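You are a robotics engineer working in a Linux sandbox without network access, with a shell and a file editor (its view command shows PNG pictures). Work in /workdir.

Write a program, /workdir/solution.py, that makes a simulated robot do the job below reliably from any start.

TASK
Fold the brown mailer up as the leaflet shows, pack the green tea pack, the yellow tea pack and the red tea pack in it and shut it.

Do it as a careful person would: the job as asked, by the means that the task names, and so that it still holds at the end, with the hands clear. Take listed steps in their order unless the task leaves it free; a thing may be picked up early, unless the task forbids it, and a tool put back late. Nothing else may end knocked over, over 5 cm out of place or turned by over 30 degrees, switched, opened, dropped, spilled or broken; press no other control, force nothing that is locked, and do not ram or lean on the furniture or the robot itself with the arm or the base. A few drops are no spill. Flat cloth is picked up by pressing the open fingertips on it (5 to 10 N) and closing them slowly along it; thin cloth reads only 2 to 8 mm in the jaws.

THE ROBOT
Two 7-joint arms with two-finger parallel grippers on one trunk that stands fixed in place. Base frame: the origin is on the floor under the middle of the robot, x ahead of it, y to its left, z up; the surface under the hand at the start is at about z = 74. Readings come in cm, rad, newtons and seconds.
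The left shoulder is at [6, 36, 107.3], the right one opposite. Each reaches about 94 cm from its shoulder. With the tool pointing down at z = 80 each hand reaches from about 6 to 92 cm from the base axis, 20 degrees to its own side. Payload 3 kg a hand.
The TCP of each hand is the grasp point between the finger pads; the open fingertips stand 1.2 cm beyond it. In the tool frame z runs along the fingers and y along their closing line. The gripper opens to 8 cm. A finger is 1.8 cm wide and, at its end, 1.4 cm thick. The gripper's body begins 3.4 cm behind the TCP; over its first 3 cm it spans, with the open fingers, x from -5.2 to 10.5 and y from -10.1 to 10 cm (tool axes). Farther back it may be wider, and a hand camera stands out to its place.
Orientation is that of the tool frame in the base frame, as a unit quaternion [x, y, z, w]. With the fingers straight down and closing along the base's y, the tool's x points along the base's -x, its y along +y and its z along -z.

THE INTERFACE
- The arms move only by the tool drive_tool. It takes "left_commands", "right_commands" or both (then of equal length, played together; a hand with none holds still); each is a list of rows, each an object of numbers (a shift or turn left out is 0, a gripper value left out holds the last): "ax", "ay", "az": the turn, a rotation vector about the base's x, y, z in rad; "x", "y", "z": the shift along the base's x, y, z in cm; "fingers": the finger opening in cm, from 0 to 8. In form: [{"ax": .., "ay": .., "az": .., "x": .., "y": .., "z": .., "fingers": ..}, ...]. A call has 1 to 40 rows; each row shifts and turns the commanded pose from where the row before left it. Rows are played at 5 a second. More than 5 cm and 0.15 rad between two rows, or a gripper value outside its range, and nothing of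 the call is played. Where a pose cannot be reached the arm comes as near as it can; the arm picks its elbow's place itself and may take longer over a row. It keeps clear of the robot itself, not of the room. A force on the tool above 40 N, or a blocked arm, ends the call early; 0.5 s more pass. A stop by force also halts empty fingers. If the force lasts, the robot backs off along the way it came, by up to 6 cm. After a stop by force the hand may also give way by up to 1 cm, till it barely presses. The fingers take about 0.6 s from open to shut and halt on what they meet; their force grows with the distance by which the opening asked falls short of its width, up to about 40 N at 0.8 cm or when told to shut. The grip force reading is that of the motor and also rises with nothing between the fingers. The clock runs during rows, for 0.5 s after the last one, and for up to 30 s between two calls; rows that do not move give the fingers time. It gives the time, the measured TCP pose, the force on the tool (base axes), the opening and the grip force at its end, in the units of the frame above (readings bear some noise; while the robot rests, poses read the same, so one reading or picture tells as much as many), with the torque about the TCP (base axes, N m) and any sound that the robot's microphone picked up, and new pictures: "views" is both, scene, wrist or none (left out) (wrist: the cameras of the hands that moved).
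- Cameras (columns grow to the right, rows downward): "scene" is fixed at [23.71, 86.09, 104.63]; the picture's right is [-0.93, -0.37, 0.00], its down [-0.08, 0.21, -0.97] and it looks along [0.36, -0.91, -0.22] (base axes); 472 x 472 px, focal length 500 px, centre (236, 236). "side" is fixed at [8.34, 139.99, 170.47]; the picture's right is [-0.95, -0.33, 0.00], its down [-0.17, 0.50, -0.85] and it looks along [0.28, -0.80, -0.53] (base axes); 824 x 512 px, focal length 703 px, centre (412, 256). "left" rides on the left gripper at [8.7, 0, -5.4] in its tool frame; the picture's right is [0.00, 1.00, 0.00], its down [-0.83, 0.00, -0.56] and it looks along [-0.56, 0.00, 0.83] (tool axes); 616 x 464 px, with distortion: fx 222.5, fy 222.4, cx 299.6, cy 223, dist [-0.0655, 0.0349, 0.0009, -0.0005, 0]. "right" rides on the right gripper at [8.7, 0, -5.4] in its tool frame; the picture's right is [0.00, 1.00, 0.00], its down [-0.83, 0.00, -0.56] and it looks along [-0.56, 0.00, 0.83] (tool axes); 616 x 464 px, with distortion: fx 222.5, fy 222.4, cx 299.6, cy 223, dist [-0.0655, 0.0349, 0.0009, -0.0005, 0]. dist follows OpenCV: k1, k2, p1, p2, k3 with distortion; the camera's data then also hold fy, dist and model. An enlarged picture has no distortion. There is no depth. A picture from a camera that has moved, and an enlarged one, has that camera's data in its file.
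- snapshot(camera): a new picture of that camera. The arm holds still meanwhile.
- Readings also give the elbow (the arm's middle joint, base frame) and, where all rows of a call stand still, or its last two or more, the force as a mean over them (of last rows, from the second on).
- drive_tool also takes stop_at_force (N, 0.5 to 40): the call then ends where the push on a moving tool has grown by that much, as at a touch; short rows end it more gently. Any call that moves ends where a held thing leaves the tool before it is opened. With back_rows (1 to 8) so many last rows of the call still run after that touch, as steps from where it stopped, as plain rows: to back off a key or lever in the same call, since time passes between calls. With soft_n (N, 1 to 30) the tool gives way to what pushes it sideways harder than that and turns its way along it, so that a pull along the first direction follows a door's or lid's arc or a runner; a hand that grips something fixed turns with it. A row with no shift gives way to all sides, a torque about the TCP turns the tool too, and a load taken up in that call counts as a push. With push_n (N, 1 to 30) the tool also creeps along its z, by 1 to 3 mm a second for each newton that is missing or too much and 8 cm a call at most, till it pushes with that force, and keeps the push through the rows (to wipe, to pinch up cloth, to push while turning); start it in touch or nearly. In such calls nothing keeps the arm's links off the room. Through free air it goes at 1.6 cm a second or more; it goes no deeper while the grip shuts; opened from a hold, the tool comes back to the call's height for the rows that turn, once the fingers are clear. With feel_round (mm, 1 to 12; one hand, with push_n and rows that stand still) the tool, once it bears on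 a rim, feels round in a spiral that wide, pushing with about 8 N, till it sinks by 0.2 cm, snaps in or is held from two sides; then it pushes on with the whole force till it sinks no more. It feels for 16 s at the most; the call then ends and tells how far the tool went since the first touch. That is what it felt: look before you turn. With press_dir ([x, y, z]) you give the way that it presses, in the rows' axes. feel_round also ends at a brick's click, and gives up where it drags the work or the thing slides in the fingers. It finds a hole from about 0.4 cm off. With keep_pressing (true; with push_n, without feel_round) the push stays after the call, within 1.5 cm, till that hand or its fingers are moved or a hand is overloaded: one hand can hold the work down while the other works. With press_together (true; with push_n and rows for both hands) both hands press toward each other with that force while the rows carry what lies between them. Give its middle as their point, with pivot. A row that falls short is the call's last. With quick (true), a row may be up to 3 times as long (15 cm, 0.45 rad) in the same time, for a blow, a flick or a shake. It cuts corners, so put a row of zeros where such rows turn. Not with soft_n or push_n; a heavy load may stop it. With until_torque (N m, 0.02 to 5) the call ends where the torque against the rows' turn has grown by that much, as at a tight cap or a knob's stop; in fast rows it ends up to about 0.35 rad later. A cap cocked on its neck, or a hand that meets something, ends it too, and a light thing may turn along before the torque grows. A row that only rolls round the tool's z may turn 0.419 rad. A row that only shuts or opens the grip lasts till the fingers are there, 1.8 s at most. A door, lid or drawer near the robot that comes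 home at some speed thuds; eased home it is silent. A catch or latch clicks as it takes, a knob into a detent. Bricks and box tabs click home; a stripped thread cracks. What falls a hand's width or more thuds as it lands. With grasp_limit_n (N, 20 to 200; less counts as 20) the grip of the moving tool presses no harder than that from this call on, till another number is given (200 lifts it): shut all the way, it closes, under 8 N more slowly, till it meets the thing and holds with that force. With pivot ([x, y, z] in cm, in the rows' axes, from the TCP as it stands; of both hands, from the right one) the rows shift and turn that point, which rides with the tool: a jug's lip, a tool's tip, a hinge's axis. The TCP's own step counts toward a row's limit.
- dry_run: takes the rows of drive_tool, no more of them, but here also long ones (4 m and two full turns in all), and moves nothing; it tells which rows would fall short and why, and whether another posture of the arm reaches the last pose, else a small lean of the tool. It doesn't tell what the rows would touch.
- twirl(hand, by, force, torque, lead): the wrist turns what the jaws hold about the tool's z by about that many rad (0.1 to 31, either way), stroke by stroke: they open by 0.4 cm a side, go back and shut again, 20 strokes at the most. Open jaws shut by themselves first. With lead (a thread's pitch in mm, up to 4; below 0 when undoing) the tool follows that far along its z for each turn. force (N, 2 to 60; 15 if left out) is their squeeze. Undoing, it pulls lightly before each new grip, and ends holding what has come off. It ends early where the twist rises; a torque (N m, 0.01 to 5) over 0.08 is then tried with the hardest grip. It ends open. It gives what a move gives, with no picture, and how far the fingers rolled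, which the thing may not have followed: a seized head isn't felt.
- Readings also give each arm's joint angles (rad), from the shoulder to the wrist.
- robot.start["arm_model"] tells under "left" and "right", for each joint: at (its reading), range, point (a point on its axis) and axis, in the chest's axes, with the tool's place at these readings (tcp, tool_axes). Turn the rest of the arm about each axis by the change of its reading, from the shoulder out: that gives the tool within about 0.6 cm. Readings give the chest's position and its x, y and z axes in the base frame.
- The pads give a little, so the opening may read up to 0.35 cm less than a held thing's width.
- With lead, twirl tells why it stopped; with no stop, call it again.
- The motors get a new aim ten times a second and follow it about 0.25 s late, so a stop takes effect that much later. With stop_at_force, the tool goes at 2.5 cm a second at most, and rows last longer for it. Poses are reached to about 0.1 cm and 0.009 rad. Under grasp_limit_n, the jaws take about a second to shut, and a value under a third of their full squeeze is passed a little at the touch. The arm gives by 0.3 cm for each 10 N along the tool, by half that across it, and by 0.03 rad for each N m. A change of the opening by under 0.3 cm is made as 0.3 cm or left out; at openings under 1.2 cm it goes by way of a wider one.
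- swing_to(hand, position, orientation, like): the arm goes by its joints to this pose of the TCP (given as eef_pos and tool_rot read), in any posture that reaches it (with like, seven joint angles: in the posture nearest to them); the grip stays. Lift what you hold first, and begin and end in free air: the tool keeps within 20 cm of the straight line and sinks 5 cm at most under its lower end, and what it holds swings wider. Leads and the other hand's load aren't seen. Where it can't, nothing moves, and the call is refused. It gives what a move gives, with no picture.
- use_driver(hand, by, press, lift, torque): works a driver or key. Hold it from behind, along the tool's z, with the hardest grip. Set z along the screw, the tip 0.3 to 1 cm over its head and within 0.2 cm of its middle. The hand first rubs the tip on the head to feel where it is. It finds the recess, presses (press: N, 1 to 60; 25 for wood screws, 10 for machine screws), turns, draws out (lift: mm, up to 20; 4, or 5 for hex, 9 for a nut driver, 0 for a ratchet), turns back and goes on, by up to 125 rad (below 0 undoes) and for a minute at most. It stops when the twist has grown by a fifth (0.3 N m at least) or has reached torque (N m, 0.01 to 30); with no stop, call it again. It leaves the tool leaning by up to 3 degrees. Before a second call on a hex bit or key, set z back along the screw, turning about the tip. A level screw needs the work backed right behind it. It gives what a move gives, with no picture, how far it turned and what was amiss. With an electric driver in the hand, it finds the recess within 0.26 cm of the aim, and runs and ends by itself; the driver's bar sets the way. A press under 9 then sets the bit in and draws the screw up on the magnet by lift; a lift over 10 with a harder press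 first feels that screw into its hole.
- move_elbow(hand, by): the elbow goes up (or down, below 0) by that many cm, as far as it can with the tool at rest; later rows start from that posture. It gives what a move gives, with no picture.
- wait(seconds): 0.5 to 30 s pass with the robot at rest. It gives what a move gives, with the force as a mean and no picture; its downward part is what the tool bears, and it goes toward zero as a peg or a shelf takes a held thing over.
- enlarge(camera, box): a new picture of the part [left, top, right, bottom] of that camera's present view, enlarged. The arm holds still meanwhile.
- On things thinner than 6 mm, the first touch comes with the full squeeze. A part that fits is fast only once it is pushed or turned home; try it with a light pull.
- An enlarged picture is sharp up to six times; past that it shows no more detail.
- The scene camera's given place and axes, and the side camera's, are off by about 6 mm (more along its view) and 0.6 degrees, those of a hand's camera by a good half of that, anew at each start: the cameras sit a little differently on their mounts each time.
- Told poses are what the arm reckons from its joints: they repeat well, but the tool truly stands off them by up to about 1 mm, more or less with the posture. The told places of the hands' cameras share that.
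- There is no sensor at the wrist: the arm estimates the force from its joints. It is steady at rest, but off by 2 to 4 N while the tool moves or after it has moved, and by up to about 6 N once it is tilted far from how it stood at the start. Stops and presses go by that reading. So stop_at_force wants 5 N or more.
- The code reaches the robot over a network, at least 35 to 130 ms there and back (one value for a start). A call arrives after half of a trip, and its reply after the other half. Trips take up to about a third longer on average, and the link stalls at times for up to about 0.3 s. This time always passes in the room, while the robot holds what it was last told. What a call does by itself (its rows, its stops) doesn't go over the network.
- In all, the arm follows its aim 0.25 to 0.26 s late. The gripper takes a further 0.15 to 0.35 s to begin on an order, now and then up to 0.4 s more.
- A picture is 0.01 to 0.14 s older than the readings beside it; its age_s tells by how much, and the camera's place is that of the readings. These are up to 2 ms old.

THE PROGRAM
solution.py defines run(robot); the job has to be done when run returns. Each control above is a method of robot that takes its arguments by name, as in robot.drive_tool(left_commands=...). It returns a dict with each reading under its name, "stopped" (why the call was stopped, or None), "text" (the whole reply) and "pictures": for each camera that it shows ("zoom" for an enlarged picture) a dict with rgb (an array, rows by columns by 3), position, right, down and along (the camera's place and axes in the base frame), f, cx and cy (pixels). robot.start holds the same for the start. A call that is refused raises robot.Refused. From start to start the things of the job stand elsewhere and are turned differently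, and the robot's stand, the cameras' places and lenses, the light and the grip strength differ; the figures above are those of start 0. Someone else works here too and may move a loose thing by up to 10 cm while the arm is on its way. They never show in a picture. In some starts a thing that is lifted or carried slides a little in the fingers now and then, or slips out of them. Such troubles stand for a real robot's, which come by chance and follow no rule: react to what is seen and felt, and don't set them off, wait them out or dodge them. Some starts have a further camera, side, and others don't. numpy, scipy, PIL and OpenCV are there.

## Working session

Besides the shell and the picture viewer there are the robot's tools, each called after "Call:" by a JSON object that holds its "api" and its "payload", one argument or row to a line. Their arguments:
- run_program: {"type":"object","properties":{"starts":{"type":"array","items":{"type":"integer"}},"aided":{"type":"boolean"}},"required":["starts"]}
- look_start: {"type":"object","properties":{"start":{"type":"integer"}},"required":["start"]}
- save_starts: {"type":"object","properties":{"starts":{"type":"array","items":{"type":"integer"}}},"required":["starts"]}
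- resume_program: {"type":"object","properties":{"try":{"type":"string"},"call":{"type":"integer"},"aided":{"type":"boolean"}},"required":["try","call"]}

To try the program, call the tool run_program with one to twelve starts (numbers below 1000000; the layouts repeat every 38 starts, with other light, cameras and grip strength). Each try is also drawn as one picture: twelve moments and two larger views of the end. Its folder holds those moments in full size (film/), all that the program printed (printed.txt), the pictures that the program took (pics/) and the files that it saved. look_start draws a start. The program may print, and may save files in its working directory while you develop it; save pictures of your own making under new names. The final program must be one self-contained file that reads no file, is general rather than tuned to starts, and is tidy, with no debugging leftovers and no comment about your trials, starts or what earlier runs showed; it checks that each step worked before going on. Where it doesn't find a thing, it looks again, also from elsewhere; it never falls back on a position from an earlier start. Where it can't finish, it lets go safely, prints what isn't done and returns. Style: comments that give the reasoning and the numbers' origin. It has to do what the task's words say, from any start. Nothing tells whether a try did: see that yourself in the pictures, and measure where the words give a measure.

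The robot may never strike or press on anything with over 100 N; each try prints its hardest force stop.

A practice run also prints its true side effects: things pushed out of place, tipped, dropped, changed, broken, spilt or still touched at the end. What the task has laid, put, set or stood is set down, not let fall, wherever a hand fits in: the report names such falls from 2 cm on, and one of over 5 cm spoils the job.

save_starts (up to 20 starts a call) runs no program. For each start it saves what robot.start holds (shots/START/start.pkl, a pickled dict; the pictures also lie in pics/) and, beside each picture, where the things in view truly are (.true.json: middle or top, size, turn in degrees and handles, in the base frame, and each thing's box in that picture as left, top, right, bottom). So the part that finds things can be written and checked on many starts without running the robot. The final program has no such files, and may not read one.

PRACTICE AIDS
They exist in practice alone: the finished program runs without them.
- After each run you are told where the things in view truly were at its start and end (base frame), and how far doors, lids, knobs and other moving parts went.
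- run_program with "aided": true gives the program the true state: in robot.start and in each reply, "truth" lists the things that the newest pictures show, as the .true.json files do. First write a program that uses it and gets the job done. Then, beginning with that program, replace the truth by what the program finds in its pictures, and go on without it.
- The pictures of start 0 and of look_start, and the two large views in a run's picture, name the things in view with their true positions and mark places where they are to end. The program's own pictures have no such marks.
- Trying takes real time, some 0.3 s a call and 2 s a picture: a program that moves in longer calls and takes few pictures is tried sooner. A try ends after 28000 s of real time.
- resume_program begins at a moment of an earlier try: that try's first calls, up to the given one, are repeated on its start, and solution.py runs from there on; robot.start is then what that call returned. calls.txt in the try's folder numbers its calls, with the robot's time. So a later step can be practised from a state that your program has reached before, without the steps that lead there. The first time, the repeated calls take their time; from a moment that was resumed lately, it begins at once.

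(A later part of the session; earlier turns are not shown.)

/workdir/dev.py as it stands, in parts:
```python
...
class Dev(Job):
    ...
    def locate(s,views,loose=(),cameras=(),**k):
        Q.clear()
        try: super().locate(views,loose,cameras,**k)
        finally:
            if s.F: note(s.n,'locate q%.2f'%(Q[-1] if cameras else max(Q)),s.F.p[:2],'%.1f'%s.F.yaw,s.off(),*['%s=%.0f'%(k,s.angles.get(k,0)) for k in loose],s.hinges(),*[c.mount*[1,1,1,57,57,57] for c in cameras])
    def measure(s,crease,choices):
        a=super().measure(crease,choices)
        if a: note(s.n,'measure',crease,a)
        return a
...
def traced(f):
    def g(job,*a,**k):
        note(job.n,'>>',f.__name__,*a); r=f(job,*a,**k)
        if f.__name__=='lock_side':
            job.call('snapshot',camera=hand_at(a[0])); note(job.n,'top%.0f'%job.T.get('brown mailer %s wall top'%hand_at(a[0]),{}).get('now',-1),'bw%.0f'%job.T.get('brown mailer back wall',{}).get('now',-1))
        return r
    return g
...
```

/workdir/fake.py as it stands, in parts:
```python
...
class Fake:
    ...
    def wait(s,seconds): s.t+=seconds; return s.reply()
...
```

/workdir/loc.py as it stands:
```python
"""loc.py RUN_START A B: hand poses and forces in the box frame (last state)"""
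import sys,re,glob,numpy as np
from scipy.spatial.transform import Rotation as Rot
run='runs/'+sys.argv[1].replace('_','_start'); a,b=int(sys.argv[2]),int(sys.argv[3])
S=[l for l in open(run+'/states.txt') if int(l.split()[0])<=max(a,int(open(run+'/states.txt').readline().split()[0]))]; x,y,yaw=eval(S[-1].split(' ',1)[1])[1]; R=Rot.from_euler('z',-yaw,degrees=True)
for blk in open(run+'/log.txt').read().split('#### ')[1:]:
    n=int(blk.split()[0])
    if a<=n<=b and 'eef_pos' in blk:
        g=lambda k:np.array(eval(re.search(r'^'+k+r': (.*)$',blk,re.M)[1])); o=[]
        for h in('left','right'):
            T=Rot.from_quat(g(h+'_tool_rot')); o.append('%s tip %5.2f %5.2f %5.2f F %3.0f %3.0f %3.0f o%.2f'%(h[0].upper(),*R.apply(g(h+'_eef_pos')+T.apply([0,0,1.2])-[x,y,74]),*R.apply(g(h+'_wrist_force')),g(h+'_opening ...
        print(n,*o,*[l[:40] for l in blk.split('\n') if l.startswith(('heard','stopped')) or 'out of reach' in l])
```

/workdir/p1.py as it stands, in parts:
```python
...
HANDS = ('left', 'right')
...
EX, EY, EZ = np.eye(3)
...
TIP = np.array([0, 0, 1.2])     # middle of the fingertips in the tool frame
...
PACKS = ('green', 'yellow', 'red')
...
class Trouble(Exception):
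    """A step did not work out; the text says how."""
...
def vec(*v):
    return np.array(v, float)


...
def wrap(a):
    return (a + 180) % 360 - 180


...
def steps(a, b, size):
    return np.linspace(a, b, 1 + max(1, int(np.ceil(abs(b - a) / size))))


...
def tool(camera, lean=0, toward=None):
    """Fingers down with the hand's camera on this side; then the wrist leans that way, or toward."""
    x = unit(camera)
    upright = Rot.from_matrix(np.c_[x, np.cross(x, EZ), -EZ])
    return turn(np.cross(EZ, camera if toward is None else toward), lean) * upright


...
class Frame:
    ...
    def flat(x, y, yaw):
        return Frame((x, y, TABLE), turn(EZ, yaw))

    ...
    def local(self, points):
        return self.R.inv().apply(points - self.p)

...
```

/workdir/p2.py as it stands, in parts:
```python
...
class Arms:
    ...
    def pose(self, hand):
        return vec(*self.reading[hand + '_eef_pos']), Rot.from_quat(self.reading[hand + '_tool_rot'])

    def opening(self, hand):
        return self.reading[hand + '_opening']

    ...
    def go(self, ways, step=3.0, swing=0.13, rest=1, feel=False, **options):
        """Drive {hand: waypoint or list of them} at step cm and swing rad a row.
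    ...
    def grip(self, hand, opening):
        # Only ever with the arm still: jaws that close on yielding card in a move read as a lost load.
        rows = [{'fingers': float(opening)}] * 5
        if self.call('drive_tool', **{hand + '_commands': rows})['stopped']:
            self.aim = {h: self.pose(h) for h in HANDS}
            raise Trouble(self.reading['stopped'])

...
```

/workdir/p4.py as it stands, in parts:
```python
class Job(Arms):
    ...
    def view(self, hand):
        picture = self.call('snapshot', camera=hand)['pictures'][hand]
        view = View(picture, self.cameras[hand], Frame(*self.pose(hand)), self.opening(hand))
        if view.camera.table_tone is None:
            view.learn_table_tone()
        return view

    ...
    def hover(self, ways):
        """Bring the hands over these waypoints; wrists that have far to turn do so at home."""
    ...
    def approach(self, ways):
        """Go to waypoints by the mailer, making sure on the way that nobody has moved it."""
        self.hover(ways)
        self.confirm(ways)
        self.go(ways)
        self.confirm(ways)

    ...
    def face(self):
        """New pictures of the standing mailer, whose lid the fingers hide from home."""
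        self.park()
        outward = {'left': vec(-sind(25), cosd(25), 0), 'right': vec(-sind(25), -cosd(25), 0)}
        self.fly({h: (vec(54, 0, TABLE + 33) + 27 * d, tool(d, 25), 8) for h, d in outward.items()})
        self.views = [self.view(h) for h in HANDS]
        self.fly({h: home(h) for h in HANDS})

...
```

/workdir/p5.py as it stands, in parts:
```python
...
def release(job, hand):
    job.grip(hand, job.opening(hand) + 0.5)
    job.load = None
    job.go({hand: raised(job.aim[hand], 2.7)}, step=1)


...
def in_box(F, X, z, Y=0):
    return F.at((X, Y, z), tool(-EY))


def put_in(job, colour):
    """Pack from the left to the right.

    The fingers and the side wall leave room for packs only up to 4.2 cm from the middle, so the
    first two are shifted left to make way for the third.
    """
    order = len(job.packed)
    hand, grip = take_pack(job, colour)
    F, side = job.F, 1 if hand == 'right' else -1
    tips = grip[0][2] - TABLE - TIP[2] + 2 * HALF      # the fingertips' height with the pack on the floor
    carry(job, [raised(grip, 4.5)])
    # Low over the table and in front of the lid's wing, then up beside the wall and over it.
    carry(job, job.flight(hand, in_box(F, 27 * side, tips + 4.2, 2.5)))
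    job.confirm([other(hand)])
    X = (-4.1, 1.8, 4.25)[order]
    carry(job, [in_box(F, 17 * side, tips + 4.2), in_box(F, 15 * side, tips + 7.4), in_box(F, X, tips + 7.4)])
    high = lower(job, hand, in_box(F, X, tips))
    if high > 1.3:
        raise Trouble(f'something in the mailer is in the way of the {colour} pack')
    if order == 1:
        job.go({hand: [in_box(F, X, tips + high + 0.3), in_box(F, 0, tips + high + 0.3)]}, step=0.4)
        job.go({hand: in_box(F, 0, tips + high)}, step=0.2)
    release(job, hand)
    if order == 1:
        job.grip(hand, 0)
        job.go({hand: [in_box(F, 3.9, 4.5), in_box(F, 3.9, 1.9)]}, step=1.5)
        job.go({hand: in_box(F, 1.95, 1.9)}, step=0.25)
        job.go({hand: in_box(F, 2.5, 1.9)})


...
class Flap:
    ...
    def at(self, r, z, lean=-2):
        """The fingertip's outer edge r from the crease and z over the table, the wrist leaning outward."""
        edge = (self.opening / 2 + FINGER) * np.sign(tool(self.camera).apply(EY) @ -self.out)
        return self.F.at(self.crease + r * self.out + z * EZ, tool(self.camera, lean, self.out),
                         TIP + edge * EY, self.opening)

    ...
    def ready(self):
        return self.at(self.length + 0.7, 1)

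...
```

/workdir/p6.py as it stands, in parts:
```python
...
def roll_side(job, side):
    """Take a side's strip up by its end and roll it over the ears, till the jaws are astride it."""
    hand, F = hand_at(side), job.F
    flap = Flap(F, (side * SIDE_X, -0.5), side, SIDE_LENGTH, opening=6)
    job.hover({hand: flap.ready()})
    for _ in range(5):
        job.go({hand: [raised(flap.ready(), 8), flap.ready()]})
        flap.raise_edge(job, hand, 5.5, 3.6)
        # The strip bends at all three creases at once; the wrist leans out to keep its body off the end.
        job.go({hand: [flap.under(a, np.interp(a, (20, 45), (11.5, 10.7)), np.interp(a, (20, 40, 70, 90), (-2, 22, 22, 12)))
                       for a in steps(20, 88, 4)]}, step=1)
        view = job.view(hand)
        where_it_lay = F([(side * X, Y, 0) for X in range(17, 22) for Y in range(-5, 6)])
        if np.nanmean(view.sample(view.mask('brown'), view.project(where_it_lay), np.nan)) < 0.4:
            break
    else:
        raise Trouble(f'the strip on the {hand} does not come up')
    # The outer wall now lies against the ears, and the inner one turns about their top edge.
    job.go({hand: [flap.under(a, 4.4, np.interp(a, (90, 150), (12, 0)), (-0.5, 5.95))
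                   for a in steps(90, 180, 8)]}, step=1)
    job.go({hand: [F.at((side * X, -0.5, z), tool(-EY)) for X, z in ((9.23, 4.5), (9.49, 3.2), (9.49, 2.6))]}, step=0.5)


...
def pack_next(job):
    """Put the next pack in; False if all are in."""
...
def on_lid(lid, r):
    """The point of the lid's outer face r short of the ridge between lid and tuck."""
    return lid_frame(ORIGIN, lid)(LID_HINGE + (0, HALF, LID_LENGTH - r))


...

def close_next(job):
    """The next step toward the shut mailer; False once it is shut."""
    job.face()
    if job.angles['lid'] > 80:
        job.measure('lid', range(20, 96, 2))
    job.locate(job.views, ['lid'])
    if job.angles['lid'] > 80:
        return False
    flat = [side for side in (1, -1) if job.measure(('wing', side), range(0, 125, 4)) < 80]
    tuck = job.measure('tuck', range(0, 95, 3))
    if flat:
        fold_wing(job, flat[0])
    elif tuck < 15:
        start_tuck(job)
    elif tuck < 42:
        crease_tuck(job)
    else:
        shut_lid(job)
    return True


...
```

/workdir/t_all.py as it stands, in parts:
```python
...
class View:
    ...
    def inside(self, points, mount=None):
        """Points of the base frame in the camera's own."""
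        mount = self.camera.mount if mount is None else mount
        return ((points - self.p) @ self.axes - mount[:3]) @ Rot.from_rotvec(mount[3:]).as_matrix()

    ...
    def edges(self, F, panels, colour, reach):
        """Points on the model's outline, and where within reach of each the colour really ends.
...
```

```bash
cd /workdir && python loc.py 117_49 280 328 | cut -c46-110 | paste -d' ' <(python loc.py 117_49 280 328 | cut -c1-4) - | head -40
```

```text
280  7.99 R tip 27.62 20.94  6.07 F   0   1   1 o3.83
281  7.99 R tip 26.97  2.47  6.10 F   0   1  -0 o3.83
283  7.99 R tip  1.67 -0.10  9.28 F  -1  -1   1 o3.83
284  7.99 R tip  1.73 -0.07  3.39 F   0  -2   1 o3.83
285  7.99 R tip  1.71 -0.07  1.90 F   1  -0   1 o3.83 stopped in row 1
286  7.99 R tip -0.03 -0.03  2.25 F   1  -0  -0 o3.83
287  7.99 R tip -0.03 -0.07  1.92 F   1  -0   1 o3.83
288  7.99 R tip -0.03 -0.05  1.92 F   1  -1   0 o4.36
289  7.99 R tip -0.01  0.03  4.63 F   1  -1  -0 o4.36
290  7.99 R tip -0.02  0.03  4.64 F   1  -1  -0 o0.00
291  7.99 R tip  3.89 -0.02  1.92 F   0   1   2 o0.00
292  7.99 R tip  1.94 -0.02  1.90 F   1   1   0 o0.00
293  7.99 R tip  2.45  0.02  1.89 F  -1  -1  -0 o0.00
294  7.99 R tip  2.52 -0.07 25.39 F  -1  -1   0 o0.00
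295  7.99 R tip 19.48  3.27 29.21 F  -0   0   2 o0.00
296  7.99 R tip 30.98  5.28 31.85 F  -0   0  -1 o7.95
297  7.99 R tip 30.96  5.34 31.84 F   1   0   1 o7.95
298  7.99 R tip 25.63 -2.18 31.93 F  -1  -0   2 o7.95
301  7.99 R tip 30.95  5.37 31.89 F   0  -1   0 o7.95
304  7.99 R tip 15.44 32.42 13.54 F   0   1   2 o5.45
305  7.99 R tip 15.48 32.40  7.56 F  -1   1   1 o5.45
307  7.99 R tip 15.62 31.93  4.05 F  -1  -0   1 o5.45
308  7.99 R tip 15.60 31.96  1.51 F  -0  -1   2 o5.45
309  7.99 R tip 15.60 31.96  1.50 F  -0  -1   2 o3.83
310  7.99 R tip 15.62 31.96  6.04 F  -0  -1  -0 o3.83
311  7.99 R tip 27.01  2.41  6.09 F  -0   0   1 o3.83
313  7.99 R tip  4.20 -0.05  9.31 F  -0   0  -1 o3.83
314  7.99 R tip  4.22 -0.02  3.38 F  -1  -1   1 o3.83
315  7.99 R tip  4.21 -0.05  1.82 F   1  -1   6 o3.83
316  7.99 R tip  4.21 -0.05  1.84 F   0  -0   1 o4.36
317  7.99 R tip  4.23 -0.11  4.29 F   1   1   1 o4.36
318  7.99 R tip  4.24 -0.13 25.42 F   1  -0   1 o4.36
319  7.99 R tip 20.12  3.19 29.27 F  -1  -1  -0 o4.36
320  7.99 R tip 30.88  5.24 31.89 F  -1  -2  -1 o7.99
321  7.99 R tip 30.94  5.31 31.81 F   0  -0  -2 o7.99
322  7.99 R tip 25.54 -2.15 31.90 F   1  -1   0 o7.99
325  7.99 R tip 30.96  5.36 31.86 F  -0  -0  -0 o7.99
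326  7.99 R tip 25.60 -2.20 31.91 F   1  -0   1 o7.99
```

```bash
cd /workdir && python - <<'E'
def sub(f,a,b):
    s=open(f).read(); assert s.count(a)==1,(f,a,s.count(a)); open(f,'w').write(s.replace(a,b))
sub('p6.py','''def close_next(job):
    """The next step toward the shut mailer; False once it is shut."""
    job.face()
    if job.angles['lid'] > 80:
        job.measure('lid', range(20, 96, 2))
    job.locate(job.views, ['lid'])
    if job.angles['lid'] > 80:
        return False
    flat''','''def press_lid(job):
    """Push a lid home that stands ajar with its tuck inside."""
    way = [job.F.at(on_lid(a, 2.5), tool(-EY), TIP, 0) for a in steps(job.angles['lid'] - 10, 92, 2)]
    job.approach({'right': way[0]})
    job.go({'right': way})
    job.wait(5)
    job.angles['lid'] = 90


def close_next(job):
    """The next step toward the shut mailer; False once it is shut."""
    job.face()
    # A lid with its tuck outside springs back to under 55 degrees. Beyond that it adds too little
    # to the outline for a fit of the edges.
    if job.angles['lid'] > 60:
        job.locate(job.views)
        if job.measure('lid', range(20, 96, 2)) > 82:
            return False
        if job.angles['lid'] > 60:
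            press_lid(job)
            return True
    job.locate(job.views, ['lid'])
    flat''')
E
cat > e.py <<'E'
class D2(Dev):
    on=False
    def call(s,name,**k):
        r=super().call(name,**k)
        if name=='drive_tool' and abs(s.F.local(s.pose('right')[0])[0])<8:
            super().call('snapshot',camera='right'); super().call('snapshot',camera='left')
            m=s.T['brown mailer']; G=Frame.flat(*m['centre'][:2],m['yaw']); p,R=s.pose('right')
            print(s.n,G.local(p+R.apply(TIP)),'o%.2f'%s.opening('right'),*['%s %s %.0f'%(c[0],G.local(vec(*s.T[c+' tea pack']['centre']))[:2],wrap(2*(s.T[c+' tea pack']['yaw']-m['yaw']))/2) for c in PACKS if c+' tea pack' in s.T])
        return r
def run(robot):
    job=D2(robot); pack_next(job); pack_next(job); print(job.T['green tea pack'],job.T['brown mailer'])
E
./mk res 117_start49 263 e.py; python nv.py 117_49 255 -a | head -12 | cut -c1-100
```

```text
## 117_start49
257 moved green tea pack [70.6,41.6,75.5] [70.6,41.6,80.0] -73.0 0
258 moved green tea pack [70.6,41.6,80.0] [60.7,25.6,80.1] -105.0 0
259 confirm 1.00
260 moved green tea pack [60.7,25.6,80.1] [52.4,4.0,83.2] -105.0 0
261 moved green tea pack [52.4,4.0,83.2] [52.4,4.0,77.4] -105.0 0
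262 moved green tea pack [52.4,4.0,77.4] [52.4,4.0,75.8] -105.0 0
267 drift l [0.05 -0.21 0.06]
271 locate q0.90 [51.39 0.16] -104.6 off [-0.02 -0.09] 0.6 lid=-1 LFE=90 LIW=91 LOW=90 LWT=88 RBE=90
273 pack yellow [65.09 -31.99] q0.94 3.0 off [-0.13 0.26] -2
273 >> put_in yellow
276 pack yellow [64.78 -31.87] q1.00 3.0 off [-0.1 -0.07] -0
```

Call:
{"api": "resume_program", "payload": {
  "try": "117_start49",
  "call": 263,
  "aided": true
}}

```text
start 49: the program ran to its end; ended at 636 s after 87 calls; force stops 0; side effects: none; picture: runs/118_start49/film.png
truly, at the start (base frame, cm): brown mailer middle [58.1, 1.6, 74.1], turned 131.0 degrees; green tea pack middle [70.6, 41.5, 75.5], turned -73.0 degrees; brown mailer inside top [57.8, 1.3, 74.3], turned 131.0 degrees; yellow tea pack middle [61.9, -24.0, 75.5], turned 62.0 degrees; red tea pack middle [85.5, -19.9, 75.5], turned -111.0 degrees; brown mailer left lid wing middle [51.9, -18.1, 74.1], turned to 0.0 degrees (shut 90.0, open 0.0); brown mailer left back ear middle [59.4, -13.2, 74.1], turned to 0.0 degrees (shut 90.0, open 0.0); brown mailer right front ear middle [56.7, 16.4, 74.1], turned to -0.0 degrees (shut 90.0, open 0.0); brown mailer front wall middle [64.7, 7.3, 74.1], turned to 0.0 degrees (shut 90.0, open 0.0); brown mailer tuck flap middle [38.6, -15.2, 74.1], turned to -0.0 degrees (shut 90.0, open 0.0); brown mailer lid middle [44.9, -9.8, 74.1], turned to -0.0 degrees (shut 90.0, open 0.0); brown mailer left inner wall middle [70.6, -12.9, 74.1], turned to 0.0 degrees (shut 90.0, open 0.0); brown mailer left wall top middle [68.5, -10.5, 74.1], turned to 0.0 degrees (shut 90.0, open 0.0); brown mailer left outer wall middle [66.4, -8.0, 74.1], turned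 to -0.0 degrees (shut 90.0, open 0.0); brown mailer right outer wall middle [49.7, 11.3, 74.1], turned to -0.0 degrees (shut 90.0, open 0.0); brown mailer right wall top middle [47.6, 13.7, 74.1], turned to 0.0 degrees (shut 90.0, open 0.0)
truly, at the end (base frame, cm): brown mailer middle [51.3, 0.1, 74.1], turned -104.0 degrees; green tea pack middle [52.9, 5.8, 75.8], turned -105.0 degrees; brown mailer inside top [51.7, 0.0, 74.3], turned -104.0 degrees; yellow tea pack middle [52.0, 1.8, 75.8], turned 75.0 degrees; red tea pack middle [50.5, -4.0, 75.8], turned -104.0 degrees; brown mailer right wall top middle [48.9, -9.2, 80.0], turned to 89.2 degrees (shut 90.0, open 0.0); brown mailer right inner wall middle [49.0, -8.8, 77.1], turned to 90.1 degrees (shut 90.0, open 0.0); brown mailer right outer wall middle [48.8, -9.5, 77.1], turned to 89.5 degrees (shut 90.0, open 0.0); brown mailer right back ear middle [52.1, -10.0, 76.9], turned to 89.5 degrees (shut 90.0, open 0.0); brown mailer right front ear middle [45.7, -8.3, 76.9], turned to 89.5 degrees (shut 90.0, open 0.0); brown mailer back wall middle [57.0, -1.4, 77.1], turned to 89.4 degrees (shut 90.0, open 0.0); brown mailer front wall middle [45.6, 1.5, 77.0], turned to 90.0 degrees (shut 90.0, open 0.0); brown mailer lid middle [57.1, -1.4, 85.7], turned to 0.1 degrees (shut 90.0, open 0.0); brown mailer right lid wing middle [54.4, -11.9, 85.8], turned to 0.1 degrees (shut 90.0, open 0.0); brown mailer left inner wall middle [53.6, 8.9, 77.1], turned to 90.8 degrees (shut 90.0, open 0.0); brown mailer left wall top middle [53.7, 9.3, 80.0], turned to 88.5 degrees (shut 90.0, open 0.0)
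truly, parts that move: brown mailer left lid wing turns from 90 (shut) to 0 (open) degrees: 0 at the start, 0 to 0.1 on the way, 0.1 at the end; brown mailer left back ear turns from 90 (shut) to 0 (open) degrees: 0 at the start, 0 to 158 on the way, 89.5 at the end; brown mailer right front ear turns from 90 (shut) to 0 (open) degrees: -0 at the start, -0 to 155.1 on the way, 89.5 at the end; brown mailer front wall turns from 90 (shut) to 0 (open) degrees: 0 at the start, 0 to 91.9 on the way, 90 at the end; brown mailer tuck flap turns from 90 (shut) to 0 (open) degrees: -0 at the start, -0 to -0 on the way, -0 at the end; brown mailer lid turns from 90 (shut) to 0 (open) degrees: -0 at the start, -0.3 to 0.1 on the way, 0.1 at the end; brown mailer left inner wall turns from 90 (shut) to 0 (open) degrees: 0 at the start, 0 to 107.5 on the way, 90.8 at the end; brown mailer left wall top turns from 90 (shut) to 0 (open) degrees: 0 at the start, 0 to 96.2 on the way, 88.5 at the end
284 [ 1.71 -0.14  9.27] o3.83 g [-3.95  0.15] -1 y [1.72 0.12] -1 r [16.03 32.03] -7
287 [ 1.66 -0.12  3.45] o3.83 g [-3.95  0.15] -1 y [1.7  0.22] -1 r [16.03 32.03] -7
290 [ 1.68 -0.08  1.86] o3.83 g [-3.95  0.15] -1 y [1.7  0.22] -1 r [16.03 32.03] -7
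293 [-0.07 -0.08  2.21] o3.83 g [-5.51  0.17] -1 y [-0.05  0.19] -1 r [16.03 32.03] -7
296 [-0.09 -0.08  1.95] o3.83 g [-5.51  0.17] -1 y [-0.05  0.19] -1 r [16.03 32.03] -7
299 [-0.09 -0.08  1.96] o4.36 g [-5.92  0.17] -1 y [-0.05  0.19] -1 r [16.03 32.03] -7
302 [-0.04 -0.08  4.6 ] o4.36 g [-5.92  0.17] -1 y [-0.05  0.19] -1 r [16.03 32.03] -7
305 [-0.05 -0.07  4.59] o0.00 g [-5.92  0.17] -1 y [-0.05  0.19] -1 r [16.03 32.03] -7
308 [ 3.8  -0.12  1.99] o0.00 g [-5.92  0.17] -1 y [-0.05  0.19] -1 r [16.03 32.03] -7
311 [ 1.77 -0.13  2.  ] o0.00 g [-5.92  0.17] -1 y [-1.5   0.24] -1 r [16.03 32.03] -7
314 [ 2.29 -0.14  2.  ] o0.00 g [-5.92  0.17] -1 y [-1.5   0.24] -1 r [16.03 32.03] -7
317 [ 2.4  -0.16 25.4 ] o0.00 g [-5.92  0.17] -1 y [-1.5   0.24] -1 r [16.03 32.03] -7
338 [4.28 0.01 9.25] o3.83 g [-5.92  0.17] -1 y [-1.5   0.24] -1 r [4.29 0.14] -1
341 [4.26 0.07 3.38] o3.83 g [-5.92  0.17] -1 y [-1.5   0.24] -1 r [4.27 0.24] -1
344 [4.25 0.1  1.91] o3.83 g [-5.92  0.17] -1 y [-1.5   0.24] -1 r [4.27 0.24] -1
347 [4.15 0.09 1.91] o4.36 g [-5.92  0.17] -1 y [-1.82  0.27] -1 r [4.17 0.22] 0
350 [4.16 0.05 4.57] o4.36 g [-5.92  0.17] -1 y [-1.82  0.27] -1 r [4.17 0.22] 0
{'name': 'green tea pack', 'centre': [52.9, 5.8, 75.8], 'size': [4.0, 7.6, 3.0], 'yaw': -105.0, 'tilt': 0, 'foot_top_z': [74.3, 77.3], 'n': 350} {'name': 'brown mailer', 'centre': [51.3, 0.1, 74.1], 'size': [19.6, 11.8, 0.3], 'yaw': -104.0, 'tilt': 0, 'foot_top_z': [74.0, 74.3], 'n': 350}
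```

```bash
cd /workdir && python - <<'E'
def sub(f,a,b):
    s=open(f).read(); assert s.count(a)==1,(f,a,s.count(a)); open(f,'w').write(s.replace(a,b))
sub('p5.py','job.grip(hand, job.opening(hand) + 0.5)','job.grip(hand, job.opening(hand) + 0.36)')
sub('p5.py','''in_box(F, 0, tips + high + 0.3)]}, step=0.4)
        job.go({hand: in_box(F, 0, tips + high)}, step=0.2)''','''in_box(F, 0.35, tips + high + 0.3)]}, step=0.4)
        job.go({hand: in_box(F, 0.35, tips + high)}, step=0.2)''')
E
sed -i "s/; print(job.T\['green tea pack'\].*//" e.py; ./mk res 117_start49 263 e.py
```

```text
(no output)
```

Call:
{"api": "resume_program", "payload": {
  "try": "117_start49",
  "call": 263,
  "aided": true
}}

```text
start 49: the program ran to its end; ended at 636 s after 87 calls; force stops 0; side effects: none; picture: runs/119_start49/film.png
truly, at the start (base frame, cm): brown mailer middle [58.1, 1.6, 74.1], turned 131.0 degrees; green tea pack middle [70.6, 41.5, 75.5], turned -73.0 degrees; brown mailer inside top [57.8, 1.3, 74.3], turned 131.0 degrees; yellow tea pack middle [61.9, -24.0, 75.5], turned 62.0 degrees; red tea pack middle [85.5, -19.9, 75.5], turned -111.0 degrees; brown mailer left lid wing middle [51.9, -18.1, 74.1], turned to 0.0 degrees (shut 90.0, open 0.0); brown mailer left back ear middle [59.4, -13.2, 74.1], turned to 0.0 degrees (shut 90.0, open 0.0); brown mailer right front ear middle [56.7, 16.4, 74.1], turned to -0.0 degrees (shut 90.0, open 0.0); brown mailer front wall middle [64.7, 7.3, 74.1], turned to 0.0 degrees (shut 90.0, open 0.0); brown mailer tuck flap middle [38.6, -15.2, 74.1], turned to -0.0 degrees (shut 90.0, open 0.0); brown mailer lid middle [44.9, -9.8, 74.1], turned to -0.0 degrees (shut 90.0, open 0.0);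 brown mailer left inner wall middle [70.6, -12.9, 74.1], turned to 0.0 degrees (shut 90.0, open 0.0); brown mailer left wall top middle [68.5, -10.5, 74.1], turned to 0.0 degrees (shut 90.0, open 0.0); brown mailer left outer wall middle [66.4, -8.0, 74.1], turned to -0.0 degrees (shut 90.0, open 0.0); brown mailer right outer wall middle [49.7, 11.3, 74.1], turned to -0.0 degrees (shut 90.0, open 0.0); brown mailer right wall top middle [47.6, 13.7, 74.1], turned to 0.0 degrees (shut 90.0, open 0.0)
truly, at the end (base frame, cm): brown mailer middle [51.3, 0.0, 74.1], turned -104.0 degrees; green tea pack middle [52.8, 5.5, 75.8], turned -105.0 degrees; brown mailer inside top [51.6, -0.1, 74.3], turned -104.0 degrees; yellow tea pack middle [51.9, 1.6, 75.8], turned 75.0 degrees; red tea pack middle [50.4, -4.2, 75.8], turned -104.0 degrees; brown mailer right wall top middle [48.9, -9.2, 80.0], turned to 89.2 degrees (shut 90.0, open 0.0); brown mailer right inner wall middle [49.0, -8.9, 77.1], turned to 90.1 degrees (shut 90.0, open 0.0); brown mailer right outer wall middle [48.8, -9.6, 77.1], turned to 89.5 degrees (shut 90.0, open 0.0); brown mailer right front ear middle [45.7, -8.4, 76.9], turned to 89.5 degrees (shut 90.0, open 0.0); brown mailer back wall middle [57.0, -1.5, 77.1], turned to 89.4 degrees (shut 90.0, open 0.0); brown mailer front wall middle [45.5, 1.4, 77.0], turned to 90.0 degrees (shut 90.0, open 0.0); brown mailer lid middle [57.1, -1.5, 85.7], turned to 0.1 degrees (shut 90.0, open 0.0); brown mailer right lid wing middle [54.4, -12.0, 85.8], turned to 0.1 degrees (shut 90.0, open 0.0); brown mailer left inner wall middle [53.5, 8.9, 77.1], turned to 90.8 degrees (shut 90.0, open 0.0); brown mailer left wall top middle [53.6, 9.2, 80.0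], turned to 88.5 degrees (shut 90.0, open 0.0); brown mailer left outer wall middle [53.7, 9.6, 77.1], turned to 89.5 degrees (shut 90.0, open 0.0)
truly, parts that move: brown mailer left lid wing turns from 90 (shut) to 0 (open) degrees: 0 at the start, 0 to 0.1 on the way, 0.1 at the end; brown mailer left back ear turns from 90 (shut) to 0 (open) degrees: 0 at the start, 0 to 0 on the way, 0 at the end; brown mailer right front ear turns from 90 (shut) to 0 (open) degrees: -0 at the start, -0 to 89.5 on the way, 89.5 at the end; brown mailer front wall turns from 90 (shut) to 0 (open) degrees: 0 at the start, 0 to 90 on the way, 90 at the end; brown mailer tuck flap turns from 90 (shut) to 0 (open) degrees: -0 at the start, -0 to -0 on the way, -0 at the end; brown mailer lid turns from 90 (shut) to 0 (open) degrees: -0 at the start, -0 to 0.1 on the way, 0.1 at the end; brown mailer left inner wall turns from 90 (shut) to 0 (open) degrees: 0 at the start, 0 to 90.8 on the way, 90.8 at the end; brown mailer left wall top turns from 90 (shut) to 0 (open) degrees: 0 at the start, 0 to 88.5 on the way, 88.5 at the end
284 [ 1.71 -0.05  9.23] o3.83 g [-3.95  0.15] -1 y [1.7  0.22] -1 r [16.03 32.03] -7
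287 [ 1.68 -0.01  3.43] o3.83 g [-3.95  0.15] -1 y [1.67 0.31] -1 r [16.03 32.03] -7
290 [ 1.68 -0.02  1.87] o3.83 g [-3.95  0.15] -1 y [1.67 0.31] -1 r [16.03 32.03] -7
293 [ 0.29 -0.02  2.2 ] o3.83 g [-5.09  0.17] -1 y [0.34 0.29] -1 r [16.03 32.03] -7
296 [ 0.3  -0.01  1.98] o3.83 g [-5.09  0.17] -1 y [0.34 0.29] -1 r [16.03 32.03] -7
299 [ 0.31 -0.01  1.99] o4.22 g [-5.63  0.25] -1 y [0.34 0.29] -1 r [16.03 32.03] -7
302 [0.31 0.04 4.63] o4.22 g [-5.63  0.25] -1 y [0.34 0.29] -1 r [16.03 32.03] -7
305 [0.29 0.   4.62] o0.00 g [-5.63  0.25] -1 y [0.34 0.29] -1 r [16.03 32.03] -7
308 [ 3.83 -0.03  1.93] o0.00 g [-5.63  0.25] -1 y [0.34 0.29] -1 r [16.03 32.03] -7
311 [ 1.9  -0.09  2.01] o0.00 g [-5.63  0.25] -1 y [-1.41  0.27] -1 r [16.03 32.03] -7
314 [ 2.39 -0.06  2.02] o0.00 g [-5.63  0.25] -1 y [-1.41  0.27] -1 r [16.03 32.03] -7
317 [ 2.4  -0.09 25.43] o0.00 g [-5.63  0.25] -1 y [-1.41  0.27] -1 r [16.03 32.03] -7
338 [4.31 0.08 9.32] o3.83 g [-5.63  0.25] -1 y [-1.41  0.27] -1 r [4.29 0.14] 0
341 [4.38 0.03 3.4 ] o3.83 g [-5.63  0.25] -1 y [-1.41  0.27] -1 r [4.39 0.17] 0
344 [4.31 0.11 1.91] o3.83 g [-5.63  0.25] -1 y [-1.41  0.27] -1 r [4.37 0.26] 0
347 [4.13 0.07 1.91] o4.22 g [-5.7   0.12] -1 y [-1.7  0.2] -1 r [4.29 0.14] 0
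350 [ 4.18 -0.01  4.62] o4.22 g [-5.7   0.12] -1 y [-1.7  0.2] -1 r [4.29 0.14] 0
```

```bash
cd /workdir && python loc.py 117_49 417 436 | awk '{print $1,$13,$14,$15,$17,$18,$19,$20}'; cat > e.py <<'E'
ABORT=[428]
call0=Dev.call
def call1(s,name,**k):
    if s.n in ABORT: ABORT.remove(s.n); s.aim={h:s.pose(h) for h in HANDS}; raise Trouble('forced')
    return call0(s,name,**k)
Dev.call=call1
press_lid=traced(press_lid)
E
```

```text
417 tip 30.78 3.05 F 1 1 0
418 tip 30.63 2.75 F -1 0 0
419 tip -0.07 7.47 F 2 0 0
421 tip -0.06 7.49 F 0 -0 0
423 tip 0.01 6.09 F -1 1 2
424 tip 0.11 1.26 F 1 -0 5
425 tip 0.09 -1.34 F -1 -2 8
426 tip 0.14 -1.97 F 0 1 5
427 tip 0.13 -2.31 F 0 -1 5
428 tip 0.13 -2.31 F 0 -1 4
429 tip 0.16 -2.37 F -0 -1 0
430 tip 18.47 0.99 F -1 1 -0
431 tip 30.82 3.00 F -0 -1 1
432 tip 30.79 3.10 F 0 0 -0
433 tip 25.54 -4.51 F -1 -1 2
436 tip 30.78 3.08 F -1 -1 1
```

```bash
cd /workdir && sed -i 's/ABORT=\[428\]/ABORT=[426]/' e.py && ./mk res 117_start49 409 e.py; python nv.py 117_49 405 -a | head -8 | cut -c1-100; python loc.py 117_49 405 412 | cut -c1-50
```

```text
## 117_start49
406 confirm 0.99
417 locate q0.91 [54.47 -0.84] -104.0 off [-0.02 -0.07] 0.0 lid=2 LFE=90 LLW=92 LWT=88 L=2 RBE=90 RF
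417 measure ('wing',1) 100
417 measure ('wing',-1) 100
417 measure tuck 54
417 >> shut_lid
420 confirm 1.00
405 L tip -0.02 -0.05 20.04 F   1  -0  -1 o0.00 R 
407 L tip -0.04 -0.08 17.80 F  -0   0  -0 o0.00 R 
408 L tip  0.03 -1.93 11.53 F   2  -2   1 o0.00 R 
409 L tip  0.02 -1.93 11.50 F   2  -2   1 o0.00 R 
410 L tip -0.04 -1.91 16.01 F   1   1  -1 o0.00 R 
411 L tip -0.08 -1.91 23.26 F   1   2  -3 o0.00 R 
412 L tip -17.60 -8.63 28.41 F   2   0  -2 o0.00 R
```

```bash
cd /workdir && ./mk res 117_start49 413 e.py; tail -n 8 solution.py | cut -c1-80; python loc.py 117_49 412 416 | cut -c1-100
```

```text
          F.local(p+R.apply(TIP)),F.R.inv().apply(job.reading[h+'_wrist_force'])
ABORT=[426]
call0=Dev.call
def call1(s,name,**k):
    if s.n in ABORT: ABORT.remove(s.n); s.aim={h:s.pose(h) for h in HANDS}; rais
    return call0(s,name,**k)
Dev.call=call1
press_lid=traced(press_lid)
412 L tip -17.60 -8.63 28.41 F   2   0  -2 o0.00 R tip 30.75  3.06 31.82 F   0   0  -2 o7.95
413 L tip -29.43 -13.25 31.86 F   1   1  -1 o7.99 R tip 30.77  3.06 31.82 F   0   1  -0 o7.95
414 L tip -21.05 -17.11 31.93 F   1   0  -1 o7.99 R tip 25.47 -4.50 31.89 F   1   1   2 o7.95
```

Call:
{"api": "resume_program", "payload": {
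  "try": "117_start49",
  "call": 413,
  "aided": true
}}

```text
start 49: the program ran to its end; ended at 929 s after 45 calls; force stops 0; side effects: none; picture: runs/120_start49/film.png
truly, at the start (base frame, cm): brown mailer middle [58.1, 1.6, 74.1], turned 131.0 degrees; green tea pack middle [70.6, 41.5, 75.5], turned -73.0 degrees; brown mailer inside top [57.8, 1.3, 74.3], turned 131.0 degrees; yellow tea pack middle [61.9, -24.0, 75.5], turned 62.0 degrees; red tea pack middle [85.5, -19.9, 75.5], turned -111.0 degrees; brown mailer left lid wing middle [51.9, -18.1, 74.1], turned to 0.0 degrees (shut 90.0, open 0.0); brown mailer left back ear middle [59.4, -13.2, 74.1], turned to 0.0 degrees (shut 90.0, open 0.0); brown mailer right front ear middle [56.7, 16.4, 74.1], turned to -0.0 degrees (shut 90.0, open 0.0); brown mailer front wall middle [64.7, 7.3, 74.1], turned to 0.0 degrees (shut 90.0, open 0.0); brown mailer tuck flap middle [38.6, -15.2, 74.1], turned to -0.0 degrees (shut 90.0, open 0.0); brown mailer lid middle [44.9, -9.8, 74.1], turned to -0.0 degrees (shut 90.0, open 0.0); brown mailer left inner wall middle [70.6, -12.9, 74.1], turned to 0.0 degrees (shut 90.0, open 0.0); brown mailer left wall top middle [68.5, -10.5, 74.1], turned to 0.0 degrees (shut 90.0, open 0.0); brown mailer left outer wall middle [66.4, -8.0, 74.1], turned to -0.0 degrees (shut 90.0, open 0.0); brown mailer right outer wall middle [49.7, 11.3, 74.1], turned to -0.0 degrees (shut 90.0, open 0.0); brown mailer right wall top middle [47.6, 13.7, 74.1], turned to 0.0 degrees (shut 90.0, open 0.0)
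truly, at the end (base frame, cm): brown mailer middle [54.0, -0.8, 74.1], turned -104.0 degrees; green tea pack middle [55.1, 5.4, 75.8], turned -104.0 degrees; brown mailer inside top [54.4, -0.8, 74.3], turned -104.0 degrees; red tea pack middle [52.6, -4.8, 75.8], turned -104.0 degrees; brown mailer right wall top middle [51.7, -10.0, 80.0], turned to 89.0 degrees (shut 90.0, open 0.0); brown mailer left wall top middle [56.3, 8.5, 80.0], turned to 88.3 degrees (shut 90.0, open 0.0); brown mailer right outer wall middle [51.7, -10.3, 77.1], turned to 89.5 degrees (shut 90.0, open 0.0); brown mailer right lid wing middle [52.0, -9.1, 77.6], turned to 93.8 degrees (shut 90.0, open 0.0); brown mailer right inner wall middle [51.8, -9.6, 77.1], turned to 90.3 degrees (shut 90.0, open 0.0); brown mailer left outer wall middle [56.3, 8.8, 77.1], turned to 89.5 degrees (shut 90.0, open 0.0); brown mailer left lid wing middle [56.1, 7.6, 77.6], turned to 92.4 degrees (shut 90.0, open 0.0); brown mailer left inner wall middle [56.2, 8.1, 77.1], turned to 90.9 degrees (shut 90.0, open 0.0); brown mailer lid middle [54.1, -0.8, 79.7], turned to 91.2 degrees (shut 90.0, open 0.0); brown mailer front wall middle [48.2, 0.7, 77.0], turned to 89.3 degrees (shut 90.0, open 0.0); brown mailer tuck flap middle [48.5, 0.6, 76.9], turned to 88.3 degrees (shut 90.0, open 0.0)
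truly, parts that move: brown mailer left lid wing turns from 90 (shut) to 0 (open) degrees: 0 at the start, 0 to 157.5 on the way, 92.4 at the end; brown mailer left back ear turns from 90 (shut) to 0 (open) degrees: 0 at the start, 0 to 0 on the way, 0 at the end; brown mailer right front ear turns from 90 (shut) to 0 (open) degrees: -0 at the start, -0 to 89.5 on the way, 89.5 at the end; brown mailer front wall turns from 90 (shut) to 0 (open) degrees: 0 at the start, 0 to 90 on the way, 89.3 at the end; brown mailer tuck flap turns from 90 (shut) to 0 (open) degrees: -0 at the start, -0.7 to 112.3 on the way, 88.3 at the end; brown mailer lid turns from 90 (shut) to 0 (open) degrees: -0 at the start, -1.7 to 91.2 on the way, 91.2 at the end; brown mailer left inner wall turns from 90 (shut) to 0 (open) degrees: 0 at the start, 0 to 90.9 on the way, 90.9 at the end; brown mailer left wall top turns from 90 (shut) to 0 (open) degrees: 0 at the start, 0 to 88.5 on the way, 88.3 at the end
Trying again, as forced.
Trying again, as the mailer is not where it was.
done 458
```

```bash
cd /workdir && python nv.py 120_49 -a | cut -c1-150; python loc.py 120_49 425 458 | awk '{print $1,$13,$14,$15,$16,$18,$19,$20,$21}' | head -40
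```

```text
## 120_start49
413 == stage 3 (40.0,87.0,-60.0,64.0)
417 locate q0.92 [54.46 -0.82] -104.0 off [-0.01 -0.06] 0.0 lid=2 FW=90 LIW=91 LLW=92 LOW=90 LWT=88 L=2 RIW=90 RLW=94 ROW=90 RWT=89 TF=53
417 measure ('wing',1) 100
417 measure ('wing',-1) 100
417 measure tuck 54
417 >> shut_lid
420 confirm 1.00
422 confirm 0.99
426 >> let_go
430 drift r [-0.16 0.05 -0.14]
435 locate q0.76 [54.05 -0.76] -104.2 off [0.03 0.05] 0.2 lid=148 BW=91 FW=89 LLW=92 LOW=90 LWT=88 L=69 RIW=90 RLW=94 ROW=90 RWT=89 TF=102
435 measure ('wing',1) 124
435 measure ('wing',-1) 112
435 measure tuck 54
435 >> shut_lid
438 confirm 0.52
438 >> let_go
444 locate q0.78 [54.07 -0.76] -104.1 off [0.03 0.04] 0.1 BW=91 FW=89 LLW=92 LOW=90 LWT=88 L=69 RIW=90 RLW=94 ROW=90 RWT=89 TF=102
444 measure lid 72
444 >> press_lid
447 confirm 0.78
449 confirm 0.76
458 locate q0.79 [53.96 -0.72] -104.0 off [0.07 0.06] -0.0 FW=89 LIW=91 LLW=92 LOW=90 LWT=88 L=91 RIW=90 RLW=94 ROW=90 RWT=89 TF=88
458 measure lid 94
425 tip -0.05 -1.96 7.42 1 -1 8 o6.57
426 tip -0.05 -2.59 7.13 -0 2 4 o7.99
427 tip -0.08 -3.32 12.92 -1 -0 1 o7.95
428 tip -0.05 -3.35 23.09 -0 -1 1 o7.95
429 tip 18.38 -0.13 28.15 -0 0 0 o7.95
430 tip 30.76 1.67 31.69 1 0 1 o7.95
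431 tip 30.77 1.85 31.83 -0 0 1 o7.95
432 tip 25.33 -5.59 31.94 -1 0 -0 o7.95
435 tip 30.85 1.85 31.83 -0 -1 0 o7.95
436 tip 30.60 1.46 31.91 0 1 -0 o6.47
437 tip 0.06 1.40 8.98 1 -0 -0 o6.47
439 tip 18.41 1.44 22.78 0 1 -2 o6.47
440 tip 30.82 1.88 31.79 0 -0 -1 o7.95
441 tip 25.37 -5.59 31.86 2 -0 -1 o7.95
444 tip 30.82 1.90 31.78 -0 2 -1 o7.95
445 tip 30.64 2.09 31.73 -1 -0 -0 o0.00
446 tip 0.08 -2.28 12.34 0 -0 1 o0.00
448 tip 0.01 -2.25 10.17 0 1 1 o0.00
450 tip 0.03 -3.30 5.78 -0 0 5 o0.00
451 tip 0.03 -3.29 5.78 -1 0 5 o0.00
452 tip 0.05 -3.32 8.81 -0 -1 -0 o0.00
453 tip 18.44 -0.07 22.52 -0 0 0 o0.00
454 tip 30.84 1.89 31.71 0 1 -0 o7.95
455 tip 25.36 -5.53 31.81 -1 1 0 o7.95
458 tip 30.82 1.95 31.77 -1 1 1 o7.95
```

```bash
cd /workdir && python - <<'E'
def sub(f,a,b):
    s=open(f).read(); assert s.count(a)==1,(f,a,s.count(a)); open(f,'w').write(s.replace(a,b))
sub('p6.py','''    # A lid with its tuck outside springs back to under 55 degrees. Beyond that it adds too little
    # to the outline for a fit of the edges.
    if job.angles['lid'] > 60:
        job.locate(job.views)
        if job.measure('lid', range(20, 96, 2)) > 82:
            return False
        if job.angles['lid'] > 60:
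            press_lid(job)
            return True
''','''    # Only its tuck keeps a lid beyond 60 degrees. There it adds too little to the outline for a fit
    # of the edges, so the areas have to tell.
    if job.angles.get('tuck', 0) >= 42 and job.measure('lid', range(0, 96, 3)) > 60:
        job.angles['tuck'] = 90
        job.locate(job.views)
        if job.measure('lid', range(60, 96, 2)) > 82:
            return False
        press_lid(job)
        return True
''')
E
sed -i 's/ABORT=\[426\]/ABORT=[424,447]/' e.py; ./mk res 117_start49 413 e.py
```

```text
(no output)
```

Call:
{"api": "resume_program", "payload": {
  "try": "117_start49",
  "call": 413,
  "aided": true
}}

```text
start 49: the program ran to its end; ended at 918 s after 38 calls; force stops 0; side effects: none; picture: runs/121_start49/film.png
truly, at the start (base frame, cm): brown mailer middle [58.1, 1.6, 74.1], turned 131.0 degrees; green tea pack middle [70.6, 41.5, 75.5], turned -73.0 degrees; brown mailer inside top [57.8, 1.3, 74.3], turned 131.0 degrees; yellow tea pack middle [61.9, -24.0, 75.5], turned 62.0 degrees; red tea pack middle [85.5, -19.9, 75.5], turned -111.0 degrees; brown mailer left lid wing middle [51.9, -18.1, 74.1], turned to 0.0 degrees (shut 90.0, open 0.0); brown mailer left back ear middle [59.4, -13.2, 74.1], turned to 0.0 degrees (shut 90.0, open 0.0); brown mailer right front ear middle [56.7, 16.4, 74.1], turned to -0.0 degrees (shut 90.0, open 0.0); brown mailer front wall middle [64.7, 7.3, 74.1], turned to 0.0 degrees (shut 90.0, open 0.0); brown mailer tuck flap middle [38.6, -15.2, 74.1], turned to -0.0 degrees (shut 90.0, open 0.0); brown mailer lid middle [44.9, -9.8, 74.1], turned to -0.0 degrees (shut 90.0, open 0.0); brown mailer left inner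 wall middle [70.6, -12.9, 74.1], turned to 0.0 degrees (shut 90.0, open 0.0); brown mailer left wall top middle [68.5, -10.5, 74.1], turned to 0.0 degrees (shut 90.0, open 0.0); brown mailer left outer wall middle [66.4, -8.0, 74.1], turned to -0.0 degrees (shut 90.0, open 0.0); brown mailer right outer wall middle [49.7, 11.3, 74.1], turned to -0.0 degrees (shut 90.0, open 0.0); brown mailer right wall top middle [47.6, 13.7, 74.1], turned to 0.0 degrees (shut 90.0, open 0.0)
truly, at the end (base frame, cm): green tea pack middle [55.4, 5.4, 75.8], turned -104.0 degrees; yellow tea pack middle [54.5, 1.2, 75.8], turned 75.0 degrees; red tea pack middle [52.8, -4.7, 75.8], turned -105.0 degrees; brown mailer right wall top middle [51.9, -9.9, 80.0], turned to 88.9 degrees (shut 90.0, open 0.0); brown mailer left wall top middle [56.6, 8.5, 80.0], turned to 88.3 degrees (shut 90.0, open 0.0); brown mailer right outer wall middle [51.9, -10.2, 77.1], turned to 89.5 degrees (shut 90.0, open 0.0); brown mailer right lid wing middle [52.2, -9.0, 77.6], turned to 93.8 degrees (shut 90.0, open 0.0); brown mailer right inner wall middle [52.0, -9.5, 77.1], turned to 90.4 degrees (shut 90.0, open 0.0); brown mailer left outer wall middle [56.7, 8.9, 77.1], turned to 89.5 degrees (shut 90.0, open 0.0); brown mailer left lid wing middle [56.4, 7.7, 77.6], turned to 92.3 degrees (shut 90.0, open 0.0); brown mailer left inner wall middle [56.5, 8.2, 77.1], turned to 91.0 degrees (shut 90.0, open 0.0); brown mailer lid middle [54.3, -0.7, 79.7], turned to 91.1 degrees (shut 90.0, open 0.0); brown mailer front wall middle [48.5, 0.8, 77.0], turned to 89.2 degrees (shut 90.0, open 0.0); brown mailer tuck flap middle [48.8, 0.7, 76.9], turned to 88.5 degrees (shut 90.0, open 0.0); brown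 mailer back wall middle [59.9, -2.1, 77.1], turned to 91.2 degrees (shut 90.0, open 0.0)
truly, parts that move: brown mailer left lid wing turns from 90 (shut) to 0 (open) degrees: 0 at the start, 0 to 92.4 on the way, 92.3 at the end; brown mailer left back ear turns from 90 (shut) to 0 (open) degrees: 0 at the start, 0 to 0 on the way, 0 at the end; brown mailer right front ear turns from 90 (shut) to 0 (open) degrees: -0 at the start, -0 to -0 on the way, -0 at the end; brown mailer front wall turns from 90 (shut) to 0 (open) degrees: 0 at the start, 0 to 90 on the way, 89.2 at the end; brown mailer tuck flap turns from 90 (shut) to 0 (open) degrees: -0 at the start, -0 to 114 on the way, 88.5 at the end; brown mailer lid turns from 90 (shut) to 0 (open) degrees: -0 at the start, -0 to 91.1 on the way, 91.1 at the end; brown mailer left inner wall turns from 90 (shut) to 0 (open) degrees: 0 at the start, 0 to 91 on the way, 91 at the end; brown mailer left wall top turns from 90 (shut) to 0 (open) degrees: 0 at the start, 0 to 88.4 on the way, 88.3 at the end
Trying again, as forced.
Trying again, as forced.
done 451
```

```bash
cd /workdir && python nv.py 121_49 -a | cut -c1-150
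```

```text
## 121_start49
413 == stage 3 (40.0,87.0,-60.0,64.0)
417 locate q0.91 [54.45 -0.82] -104.0 off [-0.01 -0.05] -0.0 lid=2 FW=90 LIW=91 LLW=92 LOW=90 LWT=88 L=2 RIW=90 RLW=94 ROW=90 RWT=89 TF=53
417 measure ('wing',1) 100
417 measure ('wing',-1) 96
417 measure tuck 54
417 >> shut_lid
420 confirm 1.00
422 confirm 0.99
424 >> let_go
432 measure lid 12
432 locate q0.94 [54.49 -0.8] -104.2 off [-0.01 0.] 0.2 lid=11 FW=90 LIW=91 LLW=92 LOW=90 LWT=88 L=10 RIW=90 RLW=94 ROW=90 RWT=89 TF=59
432 measure ('wing',1) 100
432 measure ('wing',-1) 92
432 measure tuck 57
432 >> shut_lid
435 confirm 1.00
437 confirm 1.00
447 >> let_go
451 measure lid 90
451 locate q0.93 [54.28 -0.67] -104.7 off [0.03 0.02] 0.7 BW=91 FW=89 LIW=91 LLW=92 LOW=90 LWT=88 L=91 RIW=90 RLW=94 ROW=90 RWT=89 TF=88
451 measure lid 90
```

```bash
cd /workdir && python - <<'E'
def sub(f,a,b):
    s=open(f).read(); assert s.count(a)==1,(f,a,s.count(a)); open(f,'w').write(s.replace(a,b))
sub('p6.py','''    job.hover({hand: flap.ready()})
    for _ in range(5):
''','''    job.hover({hand: flap.ready()})
    job.views = [job.view(hand)]
    for _ in range(5):
''')
E
mkdir -p old/c13; cp p?.py dev.py old/c13/; ./mk dev
```

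```text
(no output)
```

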